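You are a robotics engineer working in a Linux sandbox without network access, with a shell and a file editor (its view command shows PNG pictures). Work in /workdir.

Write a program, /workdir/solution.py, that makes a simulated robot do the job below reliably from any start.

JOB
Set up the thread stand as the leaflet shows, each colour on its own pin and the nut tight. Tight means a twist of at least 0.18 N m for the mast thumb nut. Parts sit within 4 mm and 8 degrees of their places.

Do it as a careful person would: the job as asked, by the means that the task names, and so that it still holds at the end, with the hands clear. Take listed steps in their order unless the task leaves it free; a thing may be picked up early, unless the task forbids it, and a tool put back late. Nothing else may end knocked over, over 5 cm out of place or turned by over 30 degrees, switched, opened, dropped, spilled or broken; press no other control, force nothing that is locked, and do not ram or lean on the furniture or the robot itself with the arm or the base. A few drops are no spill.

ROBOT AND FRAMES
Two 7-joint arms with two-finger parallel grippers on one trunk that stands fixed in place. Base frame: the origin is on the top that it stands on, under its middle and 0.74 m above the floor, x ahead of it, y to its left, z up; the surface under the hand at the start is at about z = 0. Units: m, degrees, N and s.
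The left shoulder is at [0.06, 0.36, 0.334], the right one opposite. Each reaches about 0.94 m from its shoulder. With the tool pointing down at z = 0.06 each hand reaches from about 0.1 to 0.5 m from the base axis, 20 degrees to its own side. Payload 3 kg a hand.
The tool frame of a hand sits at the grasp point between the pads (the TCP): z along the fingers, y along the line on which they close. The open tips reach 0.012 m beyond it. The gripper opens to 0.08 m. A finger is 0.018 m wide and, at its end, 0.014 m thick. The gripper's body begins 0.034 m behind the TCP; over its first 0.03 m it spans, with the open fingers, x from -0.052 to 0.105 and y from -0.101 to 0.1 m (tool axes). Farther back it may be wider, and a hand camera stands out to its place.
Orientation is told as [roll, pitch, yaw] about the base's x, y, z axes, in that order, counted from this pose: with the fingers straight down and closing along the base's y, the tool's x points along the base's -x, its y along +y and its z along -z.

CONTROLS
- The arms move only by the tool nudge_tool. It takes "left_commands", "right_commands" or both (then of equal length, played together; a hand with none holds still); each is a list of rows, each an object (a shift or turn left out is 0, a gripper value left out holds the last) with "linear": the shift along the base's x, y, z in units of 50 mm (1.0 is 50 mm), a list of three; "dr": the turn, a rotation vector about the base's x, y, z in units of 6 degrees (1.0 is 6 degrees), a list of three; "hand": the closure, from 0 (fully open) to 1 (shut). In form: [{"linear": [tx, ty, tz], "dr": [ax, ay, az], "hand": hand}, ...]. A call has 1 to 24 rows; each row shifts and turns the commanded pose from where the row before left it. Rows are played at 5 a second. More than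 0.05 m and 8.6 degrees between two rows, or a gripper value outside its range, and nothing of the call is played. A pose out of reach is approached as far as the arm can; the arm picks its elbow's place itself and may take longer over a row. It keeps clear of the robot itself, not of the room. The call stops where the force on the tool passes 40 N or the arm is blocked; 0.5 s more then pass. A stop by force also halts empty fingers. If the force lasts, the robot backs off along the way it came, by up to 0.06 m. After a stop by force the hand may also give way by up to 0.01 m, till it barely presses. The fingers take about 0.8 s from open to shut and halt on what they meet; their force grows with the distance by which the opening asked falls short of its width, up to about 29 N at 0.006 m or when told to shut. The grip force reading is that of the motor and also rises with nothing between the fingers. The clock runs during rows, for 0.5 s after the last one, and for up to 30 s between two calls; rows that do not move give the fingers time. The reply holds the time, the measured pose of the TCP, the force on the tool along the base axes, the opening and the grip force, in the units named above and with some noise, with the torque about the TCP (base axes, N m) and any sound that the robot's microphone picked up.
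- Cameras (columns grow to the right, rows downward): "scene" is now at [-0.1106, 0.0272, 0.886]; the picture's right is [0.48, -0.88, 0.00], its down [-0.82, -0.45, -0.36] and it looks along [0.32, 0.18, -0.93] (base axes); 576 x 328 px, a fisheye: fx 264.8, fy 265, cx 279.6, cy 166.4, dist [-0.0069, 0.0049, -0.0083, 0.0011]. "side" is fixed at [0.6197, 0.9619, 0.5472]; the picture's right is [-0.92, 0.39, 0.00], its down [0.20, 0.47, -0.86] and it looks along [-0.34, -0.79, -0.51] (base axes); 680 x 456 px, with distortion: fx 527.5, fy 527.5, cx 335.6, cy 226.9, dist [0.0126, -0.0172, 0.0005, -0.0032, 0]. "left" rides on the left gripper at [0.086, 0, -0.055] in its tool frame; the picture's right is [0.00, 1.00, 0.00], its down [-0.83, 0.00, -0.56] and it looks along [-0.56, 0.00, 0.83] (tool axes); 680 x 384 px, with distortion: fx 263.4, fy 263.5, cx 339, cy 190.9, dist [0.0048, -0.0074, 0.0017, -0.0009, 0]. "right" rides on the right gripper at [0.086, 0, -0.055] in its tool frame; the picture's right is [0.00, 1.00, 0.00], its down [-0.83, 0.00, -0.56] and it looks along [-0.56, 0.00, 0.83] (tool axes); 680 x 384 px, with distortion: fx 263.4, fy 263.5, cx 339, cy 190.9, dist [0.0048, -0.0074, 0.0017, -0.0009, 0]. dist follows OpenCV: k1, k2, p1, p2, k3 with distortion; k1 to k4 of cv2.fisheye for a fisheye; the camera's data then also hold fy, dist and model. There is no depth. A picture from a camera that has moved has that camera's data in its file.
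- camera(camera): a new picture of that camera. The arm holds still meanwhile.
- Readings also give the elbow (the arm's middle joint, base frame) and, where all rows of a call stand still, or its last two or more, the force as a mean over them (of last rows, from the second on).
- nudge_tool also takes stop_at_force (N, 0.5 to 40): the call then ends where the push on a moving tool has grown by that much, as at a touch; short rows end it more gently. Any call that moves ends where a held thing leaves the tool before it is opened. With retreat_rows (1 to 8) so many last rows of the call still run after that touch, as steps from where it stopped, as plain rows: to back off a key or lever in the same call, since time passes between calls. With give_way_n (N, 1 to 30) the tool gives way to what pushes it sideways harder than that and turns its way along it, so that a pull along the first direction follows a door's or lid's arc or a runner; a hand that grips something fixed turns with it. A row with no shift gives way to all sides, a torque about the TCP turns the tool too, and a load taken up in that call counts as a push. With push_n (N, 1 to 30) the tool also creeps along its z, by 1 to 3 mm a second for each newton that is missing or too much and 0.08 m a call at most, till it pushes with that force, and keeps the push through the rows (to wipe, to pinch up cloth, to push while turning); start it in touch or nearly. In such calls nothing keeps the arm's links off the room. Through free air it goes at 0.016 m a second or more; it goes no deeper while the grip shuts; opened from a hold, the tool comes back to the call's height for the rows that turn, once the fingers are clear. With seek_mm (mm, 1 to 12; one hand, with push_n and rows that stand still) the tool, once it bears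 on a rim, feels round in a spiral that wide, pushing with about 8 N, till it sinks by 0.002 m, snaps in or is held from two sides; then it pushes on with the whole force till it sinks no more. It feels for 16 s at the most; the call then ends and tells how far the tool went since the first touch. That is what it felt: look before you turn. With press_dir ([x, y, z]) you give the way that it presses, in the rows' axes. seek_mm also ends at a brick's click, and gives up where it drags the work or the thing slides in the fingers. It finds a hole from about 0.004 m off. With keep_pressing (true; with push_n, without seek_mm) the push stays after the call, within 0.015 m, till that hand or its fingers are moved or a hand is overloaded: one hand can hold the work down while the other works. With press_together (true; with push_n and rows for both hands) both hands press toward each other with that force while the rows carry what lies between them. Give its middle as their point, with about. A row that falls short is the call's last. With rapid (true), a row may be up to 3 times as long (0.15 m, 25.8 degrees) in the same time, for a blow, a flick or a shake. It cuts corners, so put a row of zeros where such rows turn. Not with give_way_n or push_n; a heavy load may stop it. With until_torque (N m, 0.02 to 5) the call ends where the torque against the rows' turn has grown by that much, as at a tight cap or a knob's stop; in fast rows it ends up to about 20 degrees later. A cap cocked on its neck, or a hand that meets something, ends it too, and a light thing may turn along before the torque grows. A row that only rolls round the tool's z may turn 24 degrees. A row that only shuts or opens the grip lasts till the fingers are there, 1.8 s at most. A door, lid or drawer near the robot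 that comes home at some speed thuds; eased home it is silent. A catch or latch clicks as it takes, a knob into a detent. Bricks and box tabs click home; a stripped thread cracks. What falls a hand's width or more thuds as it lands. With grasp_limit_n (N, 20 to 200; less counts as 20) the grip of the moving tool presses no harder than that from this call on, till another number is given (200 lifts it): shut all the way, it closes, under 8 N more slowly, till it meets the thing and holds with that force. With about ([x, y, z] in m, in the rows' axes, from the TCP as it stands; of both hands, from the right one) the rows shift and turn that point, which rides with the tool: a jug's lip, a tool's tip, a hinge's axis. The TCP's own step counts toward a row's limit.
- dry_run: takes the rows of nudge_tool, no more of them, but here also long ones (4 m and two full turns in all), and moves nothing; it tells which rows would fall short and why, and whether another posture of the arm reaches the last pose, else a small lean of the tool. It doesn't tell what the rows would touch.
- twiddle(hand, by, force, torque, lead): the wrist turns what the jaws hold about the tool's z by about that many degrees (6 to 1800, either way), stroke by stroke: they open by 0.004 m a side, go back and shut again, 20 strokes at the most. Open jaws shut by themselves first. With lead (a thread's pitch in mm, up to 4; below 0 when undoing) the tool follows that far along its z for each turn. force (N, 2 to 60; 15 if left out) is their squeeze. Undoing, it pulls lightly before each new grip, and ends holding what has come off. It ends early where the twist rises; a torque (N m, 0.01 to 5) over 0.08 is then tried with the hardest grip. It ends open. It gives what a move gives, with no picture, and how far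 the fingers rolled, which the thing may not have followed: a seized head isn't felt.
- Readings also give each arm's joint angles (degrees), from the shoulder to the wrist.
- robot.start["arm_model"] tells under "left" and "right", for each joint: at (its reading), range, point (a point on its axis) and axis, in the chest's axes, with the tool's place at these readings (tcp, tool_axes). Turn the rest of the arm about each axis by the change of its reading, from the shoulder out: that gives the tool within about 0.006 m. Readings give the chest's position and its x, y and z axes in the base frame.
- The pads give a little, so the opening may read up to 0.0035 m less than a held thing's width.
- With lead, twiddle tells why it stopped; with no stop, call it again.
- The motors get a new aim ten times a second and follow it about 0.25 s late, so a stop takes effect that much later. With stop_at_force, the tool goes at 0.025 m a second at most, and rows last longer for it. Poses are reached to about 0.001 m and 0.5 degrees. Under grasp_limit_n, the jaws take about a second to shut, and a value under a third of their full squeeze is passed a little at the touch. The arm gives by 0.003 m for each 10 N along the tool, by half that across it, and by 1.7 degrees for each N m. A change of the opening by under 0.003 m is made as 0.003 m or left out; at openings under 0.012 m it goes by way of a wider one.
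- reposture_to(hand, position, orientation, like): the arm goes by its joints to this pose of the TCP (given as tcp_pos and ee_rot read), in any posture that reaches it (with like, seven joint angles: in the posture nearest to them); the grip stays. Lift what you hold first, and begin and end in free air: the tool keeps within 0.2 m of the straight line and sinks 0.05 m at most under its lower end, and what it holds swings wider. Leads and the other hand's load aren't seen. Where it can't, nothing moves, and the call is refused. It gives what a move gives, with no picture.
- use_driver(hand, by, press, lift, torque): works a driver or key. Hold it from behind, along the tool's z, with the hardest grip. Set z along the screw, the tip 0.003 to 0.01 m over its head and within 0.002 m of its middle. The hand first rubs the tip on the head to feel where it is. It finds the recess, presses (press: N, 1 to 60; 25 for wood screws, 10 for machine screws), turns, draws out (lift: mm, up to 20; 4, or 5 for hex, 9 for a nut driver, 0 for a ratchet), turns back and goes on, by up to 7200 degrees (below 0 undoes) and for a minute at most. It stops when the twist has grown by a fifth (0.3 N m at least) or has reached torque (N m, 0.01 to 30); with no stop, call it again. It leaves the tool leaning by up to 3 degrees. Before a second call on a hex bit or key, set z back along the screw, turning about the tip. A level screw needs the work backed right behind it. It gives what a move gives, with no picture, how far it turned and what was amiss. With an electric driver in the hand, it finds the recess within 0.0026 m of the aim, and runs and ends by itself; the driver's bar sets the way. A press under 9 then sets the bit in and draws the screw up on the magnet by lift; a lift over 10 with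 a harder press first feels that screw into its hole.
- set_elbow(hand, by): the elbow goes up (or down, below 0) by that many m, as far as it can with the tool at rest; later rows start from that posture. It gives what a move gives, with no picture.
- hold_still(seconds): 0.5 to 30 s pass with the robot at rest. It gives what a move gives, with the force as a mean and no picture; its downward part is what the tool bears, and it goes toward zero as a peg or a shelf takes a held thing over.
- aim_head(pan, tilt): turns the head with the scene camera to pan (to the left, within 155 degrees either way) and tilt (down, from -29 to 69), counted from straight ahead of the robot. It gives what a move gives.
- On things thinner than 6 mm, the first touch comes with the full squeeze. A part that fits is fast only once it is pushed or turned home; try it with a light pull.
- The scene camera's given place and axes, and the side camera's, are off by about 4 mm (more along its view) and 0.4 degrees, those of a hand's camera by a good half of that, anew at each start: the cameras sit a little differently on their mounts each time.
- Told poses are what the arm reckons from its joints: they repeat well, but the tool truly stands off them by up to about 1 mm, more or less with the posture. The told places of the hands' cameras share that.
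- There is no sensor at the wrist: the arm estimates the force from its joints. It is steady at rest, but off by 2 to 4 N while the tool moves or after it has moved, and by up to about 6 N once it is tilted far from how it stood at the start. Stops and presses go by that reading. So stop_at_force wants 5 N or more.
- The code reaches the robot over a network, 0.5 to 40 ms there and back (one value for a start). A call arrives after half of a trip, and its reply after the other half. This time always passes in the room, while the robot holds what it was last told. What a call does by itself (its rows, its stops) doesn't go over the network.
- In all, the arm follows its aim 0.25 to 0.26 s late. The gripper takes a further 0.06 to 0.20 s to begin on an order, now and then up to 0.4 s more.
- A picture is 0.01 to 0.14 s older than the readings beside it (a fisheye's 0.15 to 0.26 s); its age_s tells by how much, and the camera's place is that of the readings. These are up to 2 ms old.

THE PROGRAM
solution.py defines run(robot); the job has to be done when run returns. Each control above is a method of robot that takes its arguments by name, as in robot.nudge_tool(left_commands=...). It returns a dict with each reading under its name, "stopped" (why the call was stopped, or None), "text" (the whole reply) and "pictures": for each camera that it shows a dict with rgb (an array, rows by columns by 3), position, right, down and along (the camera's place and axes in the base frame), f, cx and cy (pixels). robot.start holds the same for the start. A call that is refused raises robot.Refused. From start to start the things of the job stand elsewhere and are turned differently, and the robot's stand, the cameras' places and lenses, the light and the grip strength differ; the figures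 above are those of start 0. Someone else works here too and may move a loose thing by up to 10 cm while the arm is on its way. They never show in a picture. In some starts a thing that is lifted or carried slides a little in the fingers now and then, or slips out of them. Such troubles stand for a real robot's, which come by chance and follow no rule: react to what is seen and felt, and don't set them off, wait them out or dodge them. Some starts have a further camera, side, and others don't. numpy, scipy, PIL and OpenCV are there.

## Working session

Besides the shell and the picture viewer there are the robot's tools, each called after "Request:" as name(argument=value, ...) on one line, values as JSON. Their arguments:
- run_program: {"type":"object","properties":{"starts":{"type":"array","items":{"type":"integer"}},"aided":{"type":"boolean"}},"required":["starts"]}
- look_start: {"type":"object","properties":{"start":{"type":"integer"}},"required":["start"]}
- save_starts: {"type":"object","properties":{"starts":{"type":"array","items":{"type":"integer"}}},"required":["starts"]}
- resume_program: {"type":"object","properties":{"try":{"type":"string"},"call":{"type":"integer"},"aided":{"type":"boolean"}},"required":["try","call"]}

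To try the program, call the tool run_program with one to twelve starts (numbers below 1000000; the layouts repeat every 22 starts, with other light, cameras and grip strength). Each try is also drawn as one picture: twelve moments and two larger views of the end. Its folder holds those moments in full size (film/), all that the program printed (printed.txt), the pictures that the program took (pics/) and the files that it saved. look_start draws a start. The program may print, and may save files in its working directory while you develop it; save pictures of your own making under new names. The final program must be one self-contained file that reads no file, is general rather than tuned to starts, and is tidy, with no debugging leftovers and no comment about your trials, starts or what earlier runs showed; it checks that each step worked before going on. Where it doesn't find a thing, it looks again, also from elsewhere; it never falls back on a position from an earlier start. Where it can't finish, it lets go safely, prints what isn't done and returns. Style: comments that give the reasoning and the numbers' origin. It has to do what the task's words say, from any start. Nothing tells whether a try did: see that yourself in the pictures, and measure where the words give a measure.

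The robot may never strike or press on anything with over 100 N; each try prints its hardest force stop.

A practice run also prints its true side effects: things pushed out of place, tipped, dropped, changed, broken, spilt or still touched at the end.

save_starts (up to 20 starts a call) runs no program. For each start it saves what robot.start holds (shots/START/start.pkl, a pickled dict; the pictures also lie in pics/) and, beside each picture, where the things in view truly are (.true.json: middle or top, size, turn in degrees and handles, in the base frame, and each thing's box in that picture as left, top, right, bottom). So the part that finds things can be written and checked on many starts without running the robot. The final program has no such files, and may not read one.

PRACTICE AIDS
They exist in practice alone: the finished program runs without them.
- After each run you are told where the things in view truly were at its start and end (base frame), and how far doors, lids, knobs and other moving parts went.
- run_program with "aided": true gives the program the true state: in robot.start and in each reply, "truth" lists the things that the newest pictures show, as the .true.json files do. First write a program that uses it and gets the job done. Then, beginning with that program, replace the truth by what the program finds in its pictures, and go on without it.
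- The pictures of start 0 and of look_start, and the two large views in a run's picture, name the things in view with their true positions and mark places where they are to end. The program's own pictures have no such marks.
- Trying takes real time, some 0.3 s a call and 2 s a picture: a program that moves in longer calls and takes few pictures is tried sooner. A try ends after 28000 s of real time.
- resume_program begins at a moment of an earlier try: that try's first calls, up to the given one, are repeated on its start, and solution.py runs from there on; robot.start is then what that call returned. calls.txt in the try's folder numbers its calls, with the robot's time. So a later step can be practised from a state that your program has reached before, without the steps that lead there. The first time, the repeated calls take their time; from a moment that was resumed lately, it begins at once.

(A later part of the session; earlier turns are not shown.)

```bash
cd /workdir/dev; cat src/3_vision.py
```

```text
# -------------------------------------------------------------------- vision

BINS = 8  # directions of an edge that the search tells apart


class Camera:
    """A hand camera. It sits a few mm off its told place; that offset is fitted on the base."""

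    def __init__(self):
        self.offset = np.zeros(6)
        self.maps, self.gains = None, None


class View:
    """A picture from a hand camera, freed of its distortion."""

    def __init__(self, picture, camera, tool, gap):
        self.camera, self.tool = camera, tool
        self.focal = np.array([picture['f'], picture.get('fy', picture['f'])])
        self.centre = np.array([picture['cx'], picture['cy']])
        self.size = np.array(picture['rgb'].shape[1::-1])
        if camera.maps is None:
            lens = np.array([[self.focal[0], 0, self.centre[0]], [0, self.focal[1], self.centre[1]], [0, 0, 1]])
            model = cv2.fisheye if 'fisheye' in picture.get('model', '') else cv2
            camera.maps = model.initUndistortRectifyMap(
                lens, np.array(picture.get('dist', [0.0] * 5)), np.eye(3), lens,
                tuple(map(int, self.size)), cv2.CV_32FC1)
        flat = cv2.remap(picture['rgb'].astype(np.float32), *camera.maps, cv2.INTER_CUBIC,
                         borderMode=cv2.BORDER_REPLICATE)
        if camera.gains is None:  # the first picture is mostly grey table: that gives the colour cast
            colours = flat[::4, ::4].reshape(-1, 3)
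            low, high = np.percentile(colours.sum(axis=1), (50, 90))
            grey = np.median(colours[(colours.sum(axis=1) >= low) & (colours.sum(axis=1) <= high)], axis=0)
            camera.gains = grey.mean() / grey
        self.image = np.maximum(cv2.GaussianBlur(flat, (0, 0), 0.6), 0) * camera.gains
        self.grain = np.median(np.linalg.norm(self.image[::3, 1:] - self.image[::3, :-1], axis=2))
        self.light = np.percentile(self.image[::4, ::4].mean(axis=2), 80)  # about the table's level
        axes = turn(turn_of(np.c_[picture['right'], picture['down'], picture['along']]))
        self.told = pose(picture['position'], axes)
        self.screens = placed(finger_solids(gap), tool)  # what rides with the camera and blocks its view
        self.layers = None

    @property
    def pose(self):
        return self.told @ pose(self.camera.offset[:3], turn(self.camera.offset[3:]))

    def clear_step(self, colours):
        """The change of colour over one pixel that is surely an edge, not grain or shading."""
        return 1 + 1.5 * self.grain + 0.025 * np.linalg.norm(colours, axis=-1)

    def pixels(self, local):
        return local[..., :2] / np.maximum(local[..., 2:], 1e-3) * self.focal + self.centre

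    def inside(self, pixels):
        return ((pixels > 6) & (pixels < self.size - 7)).all(axis=-1)

    def sees(self, points, solids):
        frame = self.pose
        seen = self.inside(self.pixels(carry(inverse(frame), points)))
        if seen.any():
            seen[seen] = ~hidden(points[seen], frame[:3, 3], np.r_[solids, self.screens])
        return seen

    def colours(self, points):
        pixels = np.round(self.pixels(carry(inverse(self.pose), points))).astype(int)
        return self.image[pixels[:, 1], pixels[:, 0]]

    def outline(self, part):
        """The part's edges that it does not hide itself: their points, and normals in the picture."""
        frame = self.pose
        eye = carry(inverse(part.pose), frame[None, :3, 3])[0]
        points, tangents = part.shape.edges(eye)
        shown = ~hidden(points, eye, np.array(part.shape.solids))
        to_camera = inverse(frame) @ part.pose
        local, ahead = carry(to_camera, points[shown]), tangents[shown] @ to_camera[:3, :3].T
        along = unit(ahead[:, :2] * local[:, 2:] - local[:, :2] * ahead[:, 2:])
        return carry(frame, local), np.c_[along[:, 1], -along[:, 0]]

    def find_edges(self, pixels, normals, reach):
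        """For each point, the offset along its normal of the likeliest edge, and how clear that is."""
        steps = np.arange(-reach - 1, reach + 1.01, 0.5)
        tangents = normals[:, ::-1] * [-1, 1]
        lines = pixels[:, None] + steps[:, None] * normals[:, None]
        rows = [cv2.remap(self.image, (lines + side * tangents[:, None]).astype(np.float32), None,
                          cv2.INTER_LINEAR, borderMode=cv2.BORDER_REPLICATE) for side in (-1, 0, 1)]
        profile = sum(rows) / 3
        slope = np.linalg.norm(profile[:, 2:] - profile[:, :-2], axis=2)
        askew = np.linalg.norm(rows[2] - rows[0], axis=2)[:, 2:-2] / 2  # an edge that crosses ours
        before, here, after = slope[:, :-2], slope[:, 1:-1], slope[:, 2:]
        clear = (here - askew) / self.clear_step(profile[:, 2:-2])
        clear = np.maximum(clear, 0) * ((here >= after) & (here > before))
        steps = steps[2:-2]
        best = (np.sqrt(clear) * np.exp(-(steps / reach) ** 2)).argmax(axis=1)
        pick = np.arange(len(best)), best
        bend = np.minimum((before - 2 * here + after)[pick], -1e-6)
        offsets = steps[best] + np.clip(0.25 * (before - after)[pick] / bend, -0.5, 0.5)
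        return offsets, ramp(clear[pick], 0.25, 1)

    def search_layers(self):
        """Maps of the edges in each direction, followed by maps of the parts' colours."""
        if self.layers is None:
            image = cv2.GaussianBlur(self.image, (0, 0), 0.6)
            dy, dx = np.gradient(image, axis=(0, 1))
            bright = self.clear_step(image)
            xx, xy, yy = (dx * dx).sum(2), (dx * dy).sum(2), (dy * dy).sum(2)
            slopes = [np.sqrt(np.maximum(c * c * xx + 2 * c * s * xy + s * s * yy, 0)) / bright
                      for c, s in zip(np.cos(np.arange(BINS) * np.pi / BINS), np.sin(np.arange(BINS) * np.pi / BINS))]
            layers = []
            for index, slope in enumerate(slopes):
                edge = ramp(slope - 1.2 * slopes[index - BINS // 2], 0.2, 1).astype(np.float32)
                edge = cv2.GaussianBlur(edge, (0, 0), 0.7)
                layers.append(edge - 0.5 * cv2.blur(edge, (15, 15)))  # clutter matches anything
            layers += [likeness(image, colour, self.light) for colour in COLOURS]
            self.layers = np.array(layers, np.float16)
        return self.layers


COLOURS = ('red', 'blue', 'dark', 'pale')


def likeness(rgb, colour, light):
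    """0 to 1. Ratios are used, with room for casts of 15 %; light is the bright table's level."""
    red, green, blue = np.moveaxis(rgb, -1, 0)
    if colour == 'red':  # wood has red - green = green - blue
        return ramp((red - 2 * green + blue) / (red + green + 20), 0.06, 0.16) * ramp(red / (green + 5), 1.1, 1.3)
    if colour == 'blue':
        return ramp((blue - (red + green) / 2) / (blue + 20), 0.12, 0.25)
    grey = ramp((rgb.max(axis=-1) - rgb.min(axis=-1)) / (rgb.max(axis=-1) + 30), 0.42, 0.28)
    level = rgb.mean(axis=-1) / light
    return grey * (ramp(level, 0.95, 0.7) if colour == 'dark' else ramp(level, 0.25, 0.45))


def slide(view, part, reach, step):
    """Scores of the part's match at level shifts of up to reach from its place."""
    layers, to_camera = view.search_layers(), inverse(view.pose)
    line = np.arange(-reach, reach + step / 2, step)
    shifts = np.stack(np.meshgrid(line, line, [0]), axis=-1).reshape(-1, 3)
    moves = (shifts @ to_camera[:3, :3].T).astype(np.float32)

    def read(points, layer, moves):
        local = carry(to_camera, points).astype(np.float32)[:, None] + moves
        depth = np.maximum(local[..., 2], 1e-3)
        u, v = (local[..., k] / depth * np.float32(view.focal[k]) + np.float32(view.centre[k] + 0.5) for k in (0, 1))
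        inside = (u > 3) & (v > 3) & (u < view.size[0] - 3) & (v < view.size[1] - 3)
        index = (layer * view.size[1] + v.astype(int)) * view.size[0] + u.astype(int)
        values = layers.ravel()[index * inside] * inside
        return values.sum(axis=0, dtype=float) / np.maximum(inside.sum(axis=0), max(1, 0.7 * len(points)))

    scores = np.ones(len(shifts))
    if part.shape.colour:
        spots = carry(part.pose, part.shape.spots)
        spots = spots[~hidden(spots, view.pose[:3, 3], part.solids())]
        if len(spots):
            scores = ramp(read(spots, BINS + COLOURS.index(part.shape.colour), moves), 0.2, 0.7)
    likely = scores > 0.5
    if likely.any():
        points, normals = view.outline(part)
        bins = np.round(np.arctan2(normals[:, 1], normals[:, 0]) / np.pi * BINS).astype(int) % BINS
        every = 1 + len(points) // 90
        scores[likely] *= read(points[::every], bins[::every, None], moves[likely])
    return shifts, scores * likely


def matches(part, view, reach, solids):
    """Seen edge points of the part, their normals, offsets to the picture's edges, and clearness."""
    points, normals = view.outline(part)
    seen = view.sees(points, solids)
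    points, normals = points[seen], normals[seen]
    if len(points) == 0:
        return points, normals, np.zeros(0), np.zeros(0), 0.0
    pixels = view.pixels(carry(inverse(view.pose), points))
    return (points, normals, *view.find_edges(pixels, normals, reach), seen.mean())


def in_the_way(part, view, others):
    """The solids of those other parts that may hide some of this one."""
    eye = view.pose[:3, 3]

    def cone_of(thing):
        line = thing.middle - eye
        size = np.hypot(thing.shape.radius, thing.shape.height / 2) * 1.2
        return unit(line), np.arcsin(min(1, size / np.linalg.norm(line)))

    line, width = cone_of(part)
    cones = [(other, *cone_of(other)) for other in others if other is not part]
    return solids_of([other for other, to, wide in cones if angle_between(line, to) < width + wide])


def fit(part, views, others, spread, reaches=(4, 3, 2, 2), prior=None, camera=None):
    """Move the part (and a camera's offset, if one is given) till its edges lie on the pictures'.

    spread holds how far the part may stray from the prior pose: three shifts
    and three turns, in the base's axes or, after a matrix, in that one's.
    """
    prior = part.pose.copy() if prior is None else prior
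    axes = np.kron(np.eye(2), spread[0] if len(spread) == 2 else np.eye(3))
    stiff = np.zeros((13, 13))
    stiff[:6, :6] = axes / np.array(spread[1] if len(spread) == 2 else spread) ** 2 @ axes.T
    stiff[6:12, 6:12] = np.diag(1 / np.repeat([3 * MM, 0.3 * DEG], 3) ** 2)  # the told error of a mount
    # Round edges make a part seem up to 0.3 mm larger or smaller; that must not pass for a change of distance.
    stiff[12, 12] = (max(part.shape.radius, part.shape.height / 2) / (0.3 * MM)) ** 2
    screens = [in_the_way(part, view, others) for view in views]
    for reach in reaches:
        rows, errors, weights = [np.zeros((0, 13))], [np.zeros(0)], [np.zeros(0)]
        for view, solids in zip(views, screens):
            points, normals, offsets, clear, _ = matches(part, view, reach, solids)
            frame = view.pose
            local = carry(inverse(frame), points)
            pull = normals * view.focal / local[:, 2:]
            pull = np.c_[pull, -(pull * local[:, :2]).sum(axis=1) / local[:, 2]]  # pixels for each m
            outer = pull @ frame[:3, :3].T
            mount = -np.c_[pull, np.cross(local, pull)] * (view.camera is camera)
            swell = (outer * (points - part.middle)).sum(axis=1)
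            rows.append(np.c_[outer, np.cross(points - part.pose[:3, 3], outer), mount, swell])
            errors.append(offsets)
            # Errors of about 0.3 px are shared along an edge: a view counts as 25 points at most.
            weights.append(clear / 0.3 ** 2 / max(1, clear.sum() / 25))
        rows, errors, weights = map(np.concatenate, (rows, errors, weights))
        strayed = np.r_[part.pose[:3, 3] - prior[:3, 3], turn_of(part.pose[:3, :3] @ prior[:3, :3].T),
                        camera.offset if camera else np.zeros(6), 0]
        step = np.zeros(13)
        for scale in reach * np.array([0.6, 0.35, 0.25, 0.2, 0.2]):
            robust = rows.T * (weights / (1 + ((errors - rows @ step) / scale) ** 2))
            step = np.linalg.solve(robust @ rows + stiff, robust @ errors - stiff @ strayed)
        part.pose = pose(part.pose[:3, 3] + step[:3], turn(step[3:6]) @ part.pose[:3, :3])
        if camera:
            camera.offset = camera.offset + step[6:12]


def support(part, views, others, slack=0.8):
    """The share of the part's visible edges that the pictures confirm within slack pixels,
    lowered where its colour is wrong; and how much of it they show, in whole views."""
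    scores, shares, tints = [], [], []
    for view in views:
        solids = in_the_way(part, view, others)
        _, _, offsets, clear, share = matches(part, view, 2, solids)
        if share < 0.15:
            continue
        scores.append(np.mean(clear * ramp(abs(offsets), 1.5 * slack, 0.5 * slack)))
        shares.append(share)
        if part.shape.colour:
            spots = carry(part.pose, part.shape.spots)
            spots = spots[view.sees(spots, np.r_[solids, part.solids()])]
            tints.extend(likeness(view.colours(spots), part.shape.colour, view.light))
    if not scores:
        return 0.0, 0.0
    return np.average(scores, weights=shares) * (ramp(np.mean(tints), 0.1, 0.6) if tints else 1), sum(shares)
```

```bash
cd /workdir/dev; cat src/4_search.py src/9a_watch.py
```

```text
# -------------------------------------------------------------------- search

TILE = 0.09  # the table is searched in squares; a part looks much the same within one
TABLE = (0.02, 0.62, -0.72, 0.78)  # x and y ranges of the table's front part, where things are laid out
BOARD_TOP, SLAT_TOP = 8 * MM, 15 * MM  # most parts are laid out on two boards, the guide arms on slats
SAG = MM  # the arms reckon everything about this much too high
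# How far a fit may shift and turn a part.
RESTING = [0.02, 0.02, 0.005, 8 * DEG, 8 * DEG, 10 * DEG]
STANDING = [0.02, 0.02, 0.5 * MM, 0.1 * DEG, 0.1 * DEG, 10 * DEG]
LEVEL = [0.02, 0.02, MM, 0.3 * DEG, 0.3 * DEG, 10 * DEG]
SQUARE = [0.02, 0.02, 0.5 * MM, 0.1 * DEG, 0.1 * DEG, 0.1 * DEG]
FOUND, SURE = 0.52, 0.65  # a part's support is 0.6 to 0.95; clutter reaches 0.3, rarely 0.5
# The tilts, in degrees, of a part that has fallen over (tipped by its taper; the nut may also rest on
# the rims of collar and knob), and of one that leans on something.
FALLEN = {HOLDER: (97, 180), CONE: (95, 180), MAST: (90,), SPACER: (90,), NUT: (90, 55, 180)}
LEANING = {PAD: (15, 30, 45), HOLDER: (25, 55, 75, 115), CONE: (20, 60, 80, 110), SPACER: (30, 60),
           MAST: (20, 50, 65, 80, 100, 115), ARM: (8, 18, 30, 45, 60), NUT: (30, 120, 150)}


def resting_poses(shape, tilts):
    """The part at these tilts and facing every way, on z = 0 and with its colour over the origin."""
    step = {BASE: 4, ARM: 3, MAST: 3, CONE: 10}.get(shape, 15)  # degrees, for a miss of 3 mm at its ends
    ways = []
    for angle in tilts:
        span = 360 if angle % 180 or shape is BASE else 180 if shape is ARM else 1
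        ways += [about_z(yaw * DEG) @ about_y(angle * DEG) for yaw in range(0, span, step)]
    middle = shape.spots.mean(axis=0) if shape is BASE else UP * shape.height / 2
    return [pose([*-(axes @ middle)[:2], -(shape.bulk @ axes[2]).min()], axes) for axes in ways]


def candidates(shape, ways, view, area, world):
    """The best places of each tile by the coarse search in one view, as (score, pose)."""
    found, eye = [], view.pose[:3, 3]
    layers = view.search_layers()
    for x in np.arange(area[0] + TILE / 2, area[1] + TILE / 2, TILE):
        for y in np.arange(area[2] + TILE / 2, area[3] + TILE / 2, TILE):
            low = {BASE: 0, ARM: 12 * MM}.get(shape, 5 * MM)  # near enough to the table, the boards and the plate
            for level in [low] + [level for level in world.levels([x, y], TILE / 2) if level > 0.02]:
                corners = np.r_[Shape.corners(TILE / 2, TILE / 2, level, (x, y)), [[x, y, level]]]
                pixels = view.pixels(carry(inverse(view.pose), corners))
                if (not view.inside(pixels).any() or np.hypot(x - eye[0], y - eye[1]) > 1.4 * (eye[2] - level)
                        or inside(corners, world.fixtures).all()):
                    continue
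                if shape.colour in ('red', 'blue'):  # rare colours: most tiles can be passed over
                    near, far = np.clip([pixels.min(axis=0) - 30, pixels.max(axis=0) + 30], 0, 9999).astype(int)
                    if layers[BINS + COLOURS.index(shape.colour), near[1]:far[1], near[0]:far[0]].max(initial=0) < 0.5:
                        continue
                best = []
                for way in ways:
                    part = Part(shape, shifted(way, [x, y, level]))
                    shifts, scores = slide(view, part, TILE / 2, 3 * MM)
                    for _ in range(2):
                        peak = scores.argmax()
                        best.append((scores[peak], part.pose, shifts[peak]))
                        scores[abs(shifts - shifts[peak]).max(axis=1) < 0.022] = 0
                best.sort(key=lambda entry: -entry[0])
                found += [(score, shifted(frame, shift)) for score, frame, shift in best[:4]]
    return sorted(found, key=lambda entry: -entry[0])


def overlap(part, solids):
    """Whether a good share of the part would lie inside these solids."""
    core = 0.7 * part.shape.bulk + 0.3 * UP * part.shape.height / 2
    return part.shape is not BASE and inside(carry(part.pose, core), solids).mean() > 0.15


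def lowest(part):
    return carry(part.pose, part.shape.bulk)[:, 2].min()


def levelled(frame):
    axis = frame[:3, 2] * np.sign(frame[2, 2])
    return pose(frame[:3, 3], turn(np.cross(axis, UP) / np.sinc(angle_between(axis, UP) / np.pi)) @ frame[:3, :3])


def best_fit(part, views, others, trials, reaches=(4, 3, 2, 2), slack=1.0, enough=2.0):
    """Fit from each (start pose, spread, bonus) and keep the best; returns its support. A middling
    fit may have caught a neighbouring edge, so it is enough only after more starts have been tried."""
    best = None
    for index, (start, spread, bonus) in enumerate(trials):
        part.pose = start
        fit(part, views, others, spread, reaches)
        score, shown = support(part, views, others, slack)
        if best is None or score + bonus > best[0]:
            best = score + bonus, part.pose, score, shown
        if best[2] > max(enough, 0.92 - 0.025 * index):
            break
    _, part.pose, part.score, shown = best
    return part.score, shown


def on_level(part, level, eye):
    """The part's pose, moved along the line of sight till it rests on that level."""
    sight = part.middle - eye
    return shifted(part.pose, sight / sight[2] * (level - lowest(part)))


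def settle(part, views, others, world):
    """Fit a part that rests somewhere. A picture tells little about its distance, and a flat part's
    rims are easily mixed up into a false tilt; so it is preferred as standing level on a floor."""
    trials, eye = [(part.pose, RESTING, 0)], views[0].pose[:3, 3]
    levels = [level for level in world.levels(part.middle) if abs(level - lowest(part)) < 0.012]
    if part.shape is BASE:
        trials = [(part.pose, LEVEL, 0)]
    elif part.shape is MAST and part.pose[0, 0] + part.pose[2, 2] > 1.95:  # its rest holds it square to the table
        trials = [(pose([part.pose[0, 3] + ahead, part.pose[1, 3], BOARD_TOP + SAG]), SQUARE, 0) for ahead in (0, 3 * MM, -3 * MM)]
    elif abs(part.pose[2, 2]) > np.cos(25 * DEG):
        favour = max(0.08, 2.4 * MM / part.shape.radius)  # the smaller it is, the less its tilt shows
        ends = [levelled(part.pose)]
        if part.shape is NUT:  # from straight above, it looks much the same on its head
            ends.append(ends[0] @ pose(UP * NUT.height, about_y(np.pi)))
        trials += [(on_level(Part(part.shape, end), level, eye), STANDING,
                    favour + 0.08 * min(0, end[2, 2]) - abs(level - lowest(part)) / 0.2) for end in ends for level in levels]
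    else:
        trials += [(on_level(part, level, eye), RESTING, 0) for level in levels if abs(level - lowest(part)) > 3 * MM]
    return best_fit(part, views, others, trials, (6, 4, 3, 2), slack=1.5 if part.shape is BASE else 1)


def search(shape, count, views, others, world, area=TABLE, tilts=(0,)):
    """Up to count parts of a shape that are not among the others, best first."""
    ways, found, tried = resting_poses(shape, tilts), [], {view.camera: [] for view in views}
    taken = np.r_[world.fixtures, solids_of(others)]
    least = FOUND if world.rest else 0.8 * FOUND  # base and mast are sought before the cameras are well calibrated
    for view in views:
        budget = 2 * count + 2 + 2 * len(tilts)
        own = [view] + [other for other in views if other.camera is view.camera and other is not view]  # the arms differ by 2 mm
        for score, frame in candidates(shape, ways, view, area, world):
            part = Part(shape, frame)
            if budget == 0 or score < 0.08:
                break
            if (overlap(part, np.r_[taken, solids_of([known for known in found if known.score > SURE])])
                    or any(distance(frame, old) < 5 * MM and abs(frame - old).max() < 0.05 for old in tried[view.camera])):
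                continue
            budget -= 1
            tried[view.camera].append(frame)
            fit(part, [view], others, LEVEL, reaches=(6, 4, 3) if shape is BASE else (3,))
            score, shown = settle(part, own, others, world)
            rests = any(-7 * MM < lowest(part) - level < 0.02 for level in world.levels(part.middle, 0.05))
            if (score > least and shown > min(1.15, 0.5 * len(own)) and rests and not overlap(part, taken)
                    and angle_between(part.pose[:3, 2], frame[:3, 2]) < 25 * DEG):
                found.append(part)
        found = distinct(found)
        if sum(part.score > SURE for part in found) >= count:
            break
    return found[:count]


def distinct(parts):
    """The parts, best first, without those that stand where a better one does."""
    kept = []
    for part in sorted(parts, key=lambda part: -part.score):
        if not any(np.linalg.norm(part.middle - known.middle) < 0.018 or overlap(part, known.solids()) for known in kept):
            kept.append(part)
    return kept
# ------------------------------------------------------------- keeping watch

# In the order in which they are searched for: what is tall hides what is low.
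COUNTS = {BASE: 1, MAST: 1, CONE: 4, HOLDER: 4, ARM: 2, PAD: 4, NUT: 1, SPACER: 1}
GONE, DOUBTFUL = 0.3, 0.4  # a part that the picture supports less than this is not, or may not be, where it was
STRIPS = {'right': (-0.42, -0.22, -0.02), 'left': (0.08, 0.3, 0.52)}  # y of the overview's pictures
# The threads, on a cone's shoulder: brightness against the table, and blue against green.
THREADS = {'black cone': (0.19, 1.05), 'green cone': (0.29, 0.61), 'khaki cone': (0.66, 0.71), 'white cone': (0.9, 1.0)}
SHOULDER = Shape.circle(18.5, 101.6, count=24)[0]
# How far a part may be from where it is thought to be: in the jaws (tool's axes), the mast in its
# socket, and a part on its pin.
IN_HAND = [1.5 * MM, MM, 1.5 * MM, 0.5 * DEG, 2 * DEG, DEG]
IN_SOCKET = [1.5 * MM, 1.5 * MM, 0.7 * MM, 0.5 * DEG, 0.5 * DEG, 2 * DEG]
ON_PIN = [1.5 * MM, 1.5 * MM, 4 * MM, DEG, DEG, 4 * DEG]
# Where fits begin (mm): for a load, along the tool's x and z; for the mast's top, along its x and y.
SLIDES = [(0, 0), (0, 4), (4, 0), (-4, 0), (0, -4), (0, 8), (0, 14), (0, 20), (0, 27), (0, 34)]
SWAYS = [(0, 0), (2.5, 0), (-2.5, 0), (0, 2.5), (0, -2.5)]


def around(point, reach):
    return point[0] - reach, point[0] + reach, point[1] - reach, point[1] + reach


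def thread_misfit(cone, name):
    level, blue = np.median(cone.tints, axis=0) if cone.tints else THREADS[name]
    return (np.log(level / THREADS[name][0]) / 0.3) ** 2 + ((blue - THREADS[name][1]) / 0.08) ** 2


class Watch(Rig):
    """Finds the parts, and keeps track of them."""

    def __init__(self, robot):
        super().__init__(robot)
        self.steps = leaflet()
        self.seats = [seat for step in self.steps for seat in step]
        self.overviews = 0
        self.astray = False  # the stand has been missed at its place

    def known(self, shape):
        return [part for part in self.world.parts if part.shape is shape]

    def loose(self, shape):
        return [part for part in self.known(shape) if all(seat.part is not part for seat in self.seats)]

    def carrier(self, seat):
        return self.known(seat.carrier)[0]

    def place_of(self, seat):
        return self.carrier(seat).pose @ seat.local

    def in_view(self, part):
        """What may hide a part; a load is among each picture's own screens."""
        return [other for other in self.world.parts + self.world.screens if other is not part and other is not self.load]

    def relocate(self, part, frame):
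        """All that is on the stand moves with the base, and what is on the mast with that."""
        change = frame @ inverse(part.pose)
        for seat in self.seats:
            if seat.part and part.shape in (BASE, seat.carrier):
                seat.part.pose = change @ seat.part.pose
        part.pose = frame

    def views_from(self, stations):
        """A picture from each list of alternative tool poses, as far as the arm gets there."""
        views = []
        for tools in stations:
            try:
                self.go_to_any(tools)
                views.append(self.look())
            except Mishap as mishap:
                print(f'A picture is left out: {mishap}')
        return views

    def overview(self, hand, pitch):
        """Pictures of this hand's half of the table, from other places each time."""
        dx, dy = -0.05 * np.sin(2.4 * self.overviews), 0.06 * np.sin(1.3 * self.overviews)
        x = 0.5 - 0.18 * pitch / 20 + dx
        self.use(hand)
        self.set_gap(0.08)
        strips = sorted(STRIPS[hand], key=lambda y: abs(y - self.tool[1, 3]))
        return self.views_from([[viewpoint((x + ahead, share * y + dy, 0), 0.41 - pitch * MM + higher, pitch=pitch)
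                                 for share in (1, 0.85) for ahead in (0, 0.05) for higher in (0, 0.03)]
                                for y in strips])

    def overviews_by_both(self):
        """Steeply down, which shows the flat parts best; aslant, for the tall ones; and back toward the robot."""
        pitches = (20, 0, 40)
        rows = [{pitch: self.overview(hand, pitch) for pitch in sorted(pitches)} for hand in (self.hand, other_hand(self.hand))]
        self.overviews += 1
        return [view for pitch in pitches for row in rows for view in row[pitch]]

    def views_round(self, point, away):
        """Two pictures of a spot, with the hand turned far apart; or, near the robot, from over either side."""
        return self.views_from([[viewpoint(point, away + more, side * yaw) for more in (0, 0.05, 0.1) for yaw in (60, 80, 40, 20)]
                                + [viewpoint(point + [0.03, side * aside, 0], 0.35, pitch=34) for aside in (0.12, 0.06)]
                                for side in (1, -1)])

    def find(self, shape, views, area=TABLE, leaning=False):
        """Add those parts of a shape that are missing, as far as the pictures show them."""
        count, others, found = COUNTS[shape] - len(self.known(shape)), self.in_view(None), []
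        if shape in (CONE, ARM):  # these are laid out on the left: those pictures first, to save time
            views = sorted(views, key=lambda view: view.camera is not self.cameras['left'])
        # A leaning part is sought only near where one was lost. In a single picture, too much passes for one.
        for tilts in filter(None, [(0,), FALLEN.get(shape), leaning and LEANING.get(shape)][:len(views)]):
            doubt = shape is NUT and tilts is FALLEN[NUT]  # from afar, a nut on its side passes for a standing one
            if count and (doubt or sum(part.score > SURE for part in found) < count):
                found = distinct(found + search(shape, count, views, others, self.world, area, tilts))[:count]
        if found and shape in self.world.lost:
            found[0].tints = self.world.lost.pop(shape).tints
        for part in found:  # seen from afar, a part may seem to be sunk into the table
            sunk = min(0, room_left(carry(part.pose[None], part.shape.bulk), self.world.floors)[0])
            part.pose = shifted(part.pose, -UP * sunk)
        self.world.parts += found
        for view in views if shape is CONE else []:
            self.note_threads(view)

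    def note_threads(self, view):
        for cone in self.loose(CONE):
            spots = carry(cone.pose, SHOULDER)
            spots = spots[view.sees(spots, solids_of(self.world.parts))]
            if len(spots) > 8 and tilt(cone.pose) < 20 * DEG:
                rgb = np.median(view.colours(spots), axis=0) + 1
                cone.tints.append((rgb.mean() / view.light, rgb[2] / rgb[1]))

    def calibrate(self, away, views):
        """Fit each camera's offset on its mount, together with the base, which it sees from two more
        sides for this. Those pictures are added to the views."""
        base = self.known(BASE)[0]
        for hand in (self.hand, other_hand(self.hand)):
            self.use(hand)
            for view in self.views_round(base.middle, away):
                self.watch(view)
                views.append(view)
            own = [view for view in views if view.camera is self.cameras[hand]]
            fit(base, own, self.in_view(base), LEVEL, (8, 6, 4, 3, 2, 2),
                prior=at_height(levelled(base.pose), 0), camera=self.cameras[hand])

    def find_mast(self, views):
        """Its rest stands at the back, well to the right of the base. Straight edges of other things
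        may pass for it, so it has to be borne out from two more sides."""
        area, refuted = (0.3, TABLE[1], TABLE[2], self.known(BASE)[0].pose[1, 3] - 0.12), []
        for _ in range(3):
            for mast in search(MAST, 1, views, self.world.parts + refuted, self.world, area):
                self.use('right')
                near, rest = self.views_round(mast.middle, 0.28), Part(RACK, mast.pose)
                if near and settle(mast, near, self.world.parts + [rest], self.world)[0] > FOUND:
                    self.world.parts.append(mast)
                    self.world.furnish(mast)
                    return
                refuted.append(mast)

    def survey(self):
        """Find the base and calibrate on it; find the mast, which tells where the furniture is;
        calibrate from nearer by; and find the rest."""
        for self.hand in HANDS:  # a hand may start close to the wall or low over the mast
            self.feel_to(pose([min(self.tool[0, 3], 0.5), self.tool[1, 3], 0.29], self.tool[:3, :3]))
        self.use(other_hand(self.hand))
        while not self.known(MAST):
            if self.overviews == 3:
                raise Unfinished('the base or the mast was not found')
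            views = self.overviews_by_both()
            of_base = views.copy()
            self.find(BASE, views)
            if self.known(BASE):
                self.calibrate(0.38, of_base)  # from there, the hand is over all that might be in the way
                self.find_mast(sorted(views, key=lambda view: view.tool[2, 2]))  # the slanting views first
        self.calibrate(0.25, of_base)
        for _ in range(2):
            for shape in COUNTS:
                self.find(shape, views)
            if len(self.world.parts) == sum(COUNTS.values()) or self.overviews > 1:
                break
            views = self.overviews_by_both()

    def hunt(self, shape, wanted):
        """Look for a part where it was lost; and all over the table, if fewer are at hand than are wanted."""
        if shape in self.world.lost:
            spot = self.world.lost[shape].middle * [1, 1, 0]
            spot[0] = np.clip(spot[0], 0.2, 0.5)
            self.use('left' if spot[1] > 0 else 'right')
            self.set_gap(0.08)
            above = [viewpoint(spot + [ahead, 0, 0], away, pitch=34) for away in (0.33, 0.38) for ahead in (0, 0.05)]
            self.find(shape, self.views_from([above]) + self.views_round(spot, 0.3), around(spot, 0.2), leaning=True)
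        up_to_wall = TABLE[0], self.world.rest.pose[0, 3] + WALL, *TABLE[2:]  # it may have rolled
        for _ in range(2):
            if len(self.loose(shape)) < wanted:
                self.find(shape, self.overviews_by_both(), up_to_wall)
        if len(self.loose(shape)) < wanted:
            raise Unfinished(f'a {shape.name} was not found')

    def hunt_stand(self):
        """Look all over the table for the base, which takes along all that is on it."""
        base, self.astray = self.known(BASE)[0], False
        others = [part for shape in COUNTS for part in self.loose(shape) if part is not base]
        for again in search(BASE, 1, self.overviews_by_both(), others, self.world):
            self.relocate(base, again.pose)

    def watch(self, view):
        """Follow those loose things in the picture that someone has moved."""
        for part in [part for shape in COUNTS for part in self.loose(shape) if part is not self.load]:
            if distance(part.pose, view.pose) > 0.42:
                continue
            others = self.in_view(part)
            score, shown = best_fit(Part(part.shape, part.pose), [view], others, [(part.pose, LEVEL, 0)], (5, 3, 2), 1.3)
            if shown > 0.5 and score < DOUBTFUL:
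                for again in search(part.shape, 1, [view], others, self.world, around(part.middle, 0.13)):
                    if again.score > score + 0.25:
                        self.relocate(part, again.pose)
        self.note_threads(view)

    def sighting(self, part, views, starts, spread, needed=True):
        """Where close pictures show a part of the stand; None if they show too little of it."""
        probe, trials = Part(part.shape, None), [(start, spread, 0) for start in starts]
        score, shown = best_fit(probe, views, self.in_view(part), trials, (8, 5, 3, 2, 2), 1.5, enough=0.75)
        self.astray = needed and score < GONE and shown > 0.3 * len(views)
        if self.astray:
            raise Mishap(f'the {part.shape.name} is not where it was')
        return probe.pose if score > GONE and shown > 0.25 else None

    def track(self, seat, views):
        """Fit the base to close pictures; and for a seat on the mast, which has play in its socket,
        also the mast. Once a guide arm hides it, that arm's middle tells where its top is."""
        base = self.known(BASE)[0]
        frame = self.sighting(base, views, [levelled(base.pose)], LEVEL, needed=seat.carrier is BASE)
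        if frame is not None:
            self.relocate(base, frame)
        if seat.carrier is MAST:
            socket, *arms = [other for other in self.seats[:self.seats.index(seat)] if other.shape in (MAST, ARM)]
            upright = self.place_of(socket)
            mark, start = (arms[-1].part, upright @ arms[-1].local) if arms else (socket.part, upright)
            sways = [pose(np.array([x, y, 0]) * MM, about_z(yaw * DEG)) for yaw in (0, 2.5, -2.5) for x, y in SWAYS]
            frame = self.sighting(mark, views, [start @ sway for sway in sways], IN_SOCKET)
            if frame is not None:
                self.relocate(socket.part, shifted(upright, (frame - start)[:3, 3]) if arms else frame)

    def look_at_load(self):
        """A picture, from which the load's place in the jaws is measured: it may have slid."""
        view, tool = self.look(), self.tool
        # The foam pads squash; the fingers' own pads give 1.4 mm on them.
        part = Part(PAD.squeezed(self.gap + 1.4 * MM, self.grasp[:3, 1]) if self.load.shape is PAD else self.load.shape, None)
        slides = [pose(np.array([x, 0, z]) * MM, about_y(angle * DEG))
                  for angle in (0, 8, -8, 16, -16) for x, z in SLIDES]
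        holds = [self.grasp, self.hold] + [self.grasp @ inverse(slide) for slide in slides[1:]]
        trials = [(tool @ inverse(hold), (tool[:3, :3], IN_HAND), 0.05 * (index == 0)) for index, hold in enumerate(holds)]
        self.load.score, _ = best_fit(part, [view], [], trials, (8, 5, 3, 2, 2), slack=1.5, enough=SURE)
        if part.score < GONE:
            raise Mishap(f'the {part.shape.name} is not seen in the jaws')
        self.load.pose, self.hold = part.pose, inverse(part.pose) @ tool
        view.screens = np.r_[view.screens, part.solids()]
        return view

    def sits(self, seat, views):
        """Fit the seat's part, at any height on its pin. True if it is home: within the job's 4 mm,
        or well within them by a single picture, which can't tell a shift from a change of height."""
        part, place = seat.part, self.place_of(seat)
        trials = [(shifted(place, UP * height), ON_PIN, 0.1 * (height == 0))
                  for height in np.arange(0, seat.entry, 5 * MM)]
        score, _ = best_fit(part, views, self.in_view(part), trials, (6, 4, 3, 2), 1.5, enough=SURE)
        if score < GONE or distance(part.pose, place) > (4 if len(views) > 1 else 2.5) * MM:
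            return False
        part.pose = place
        return True
```

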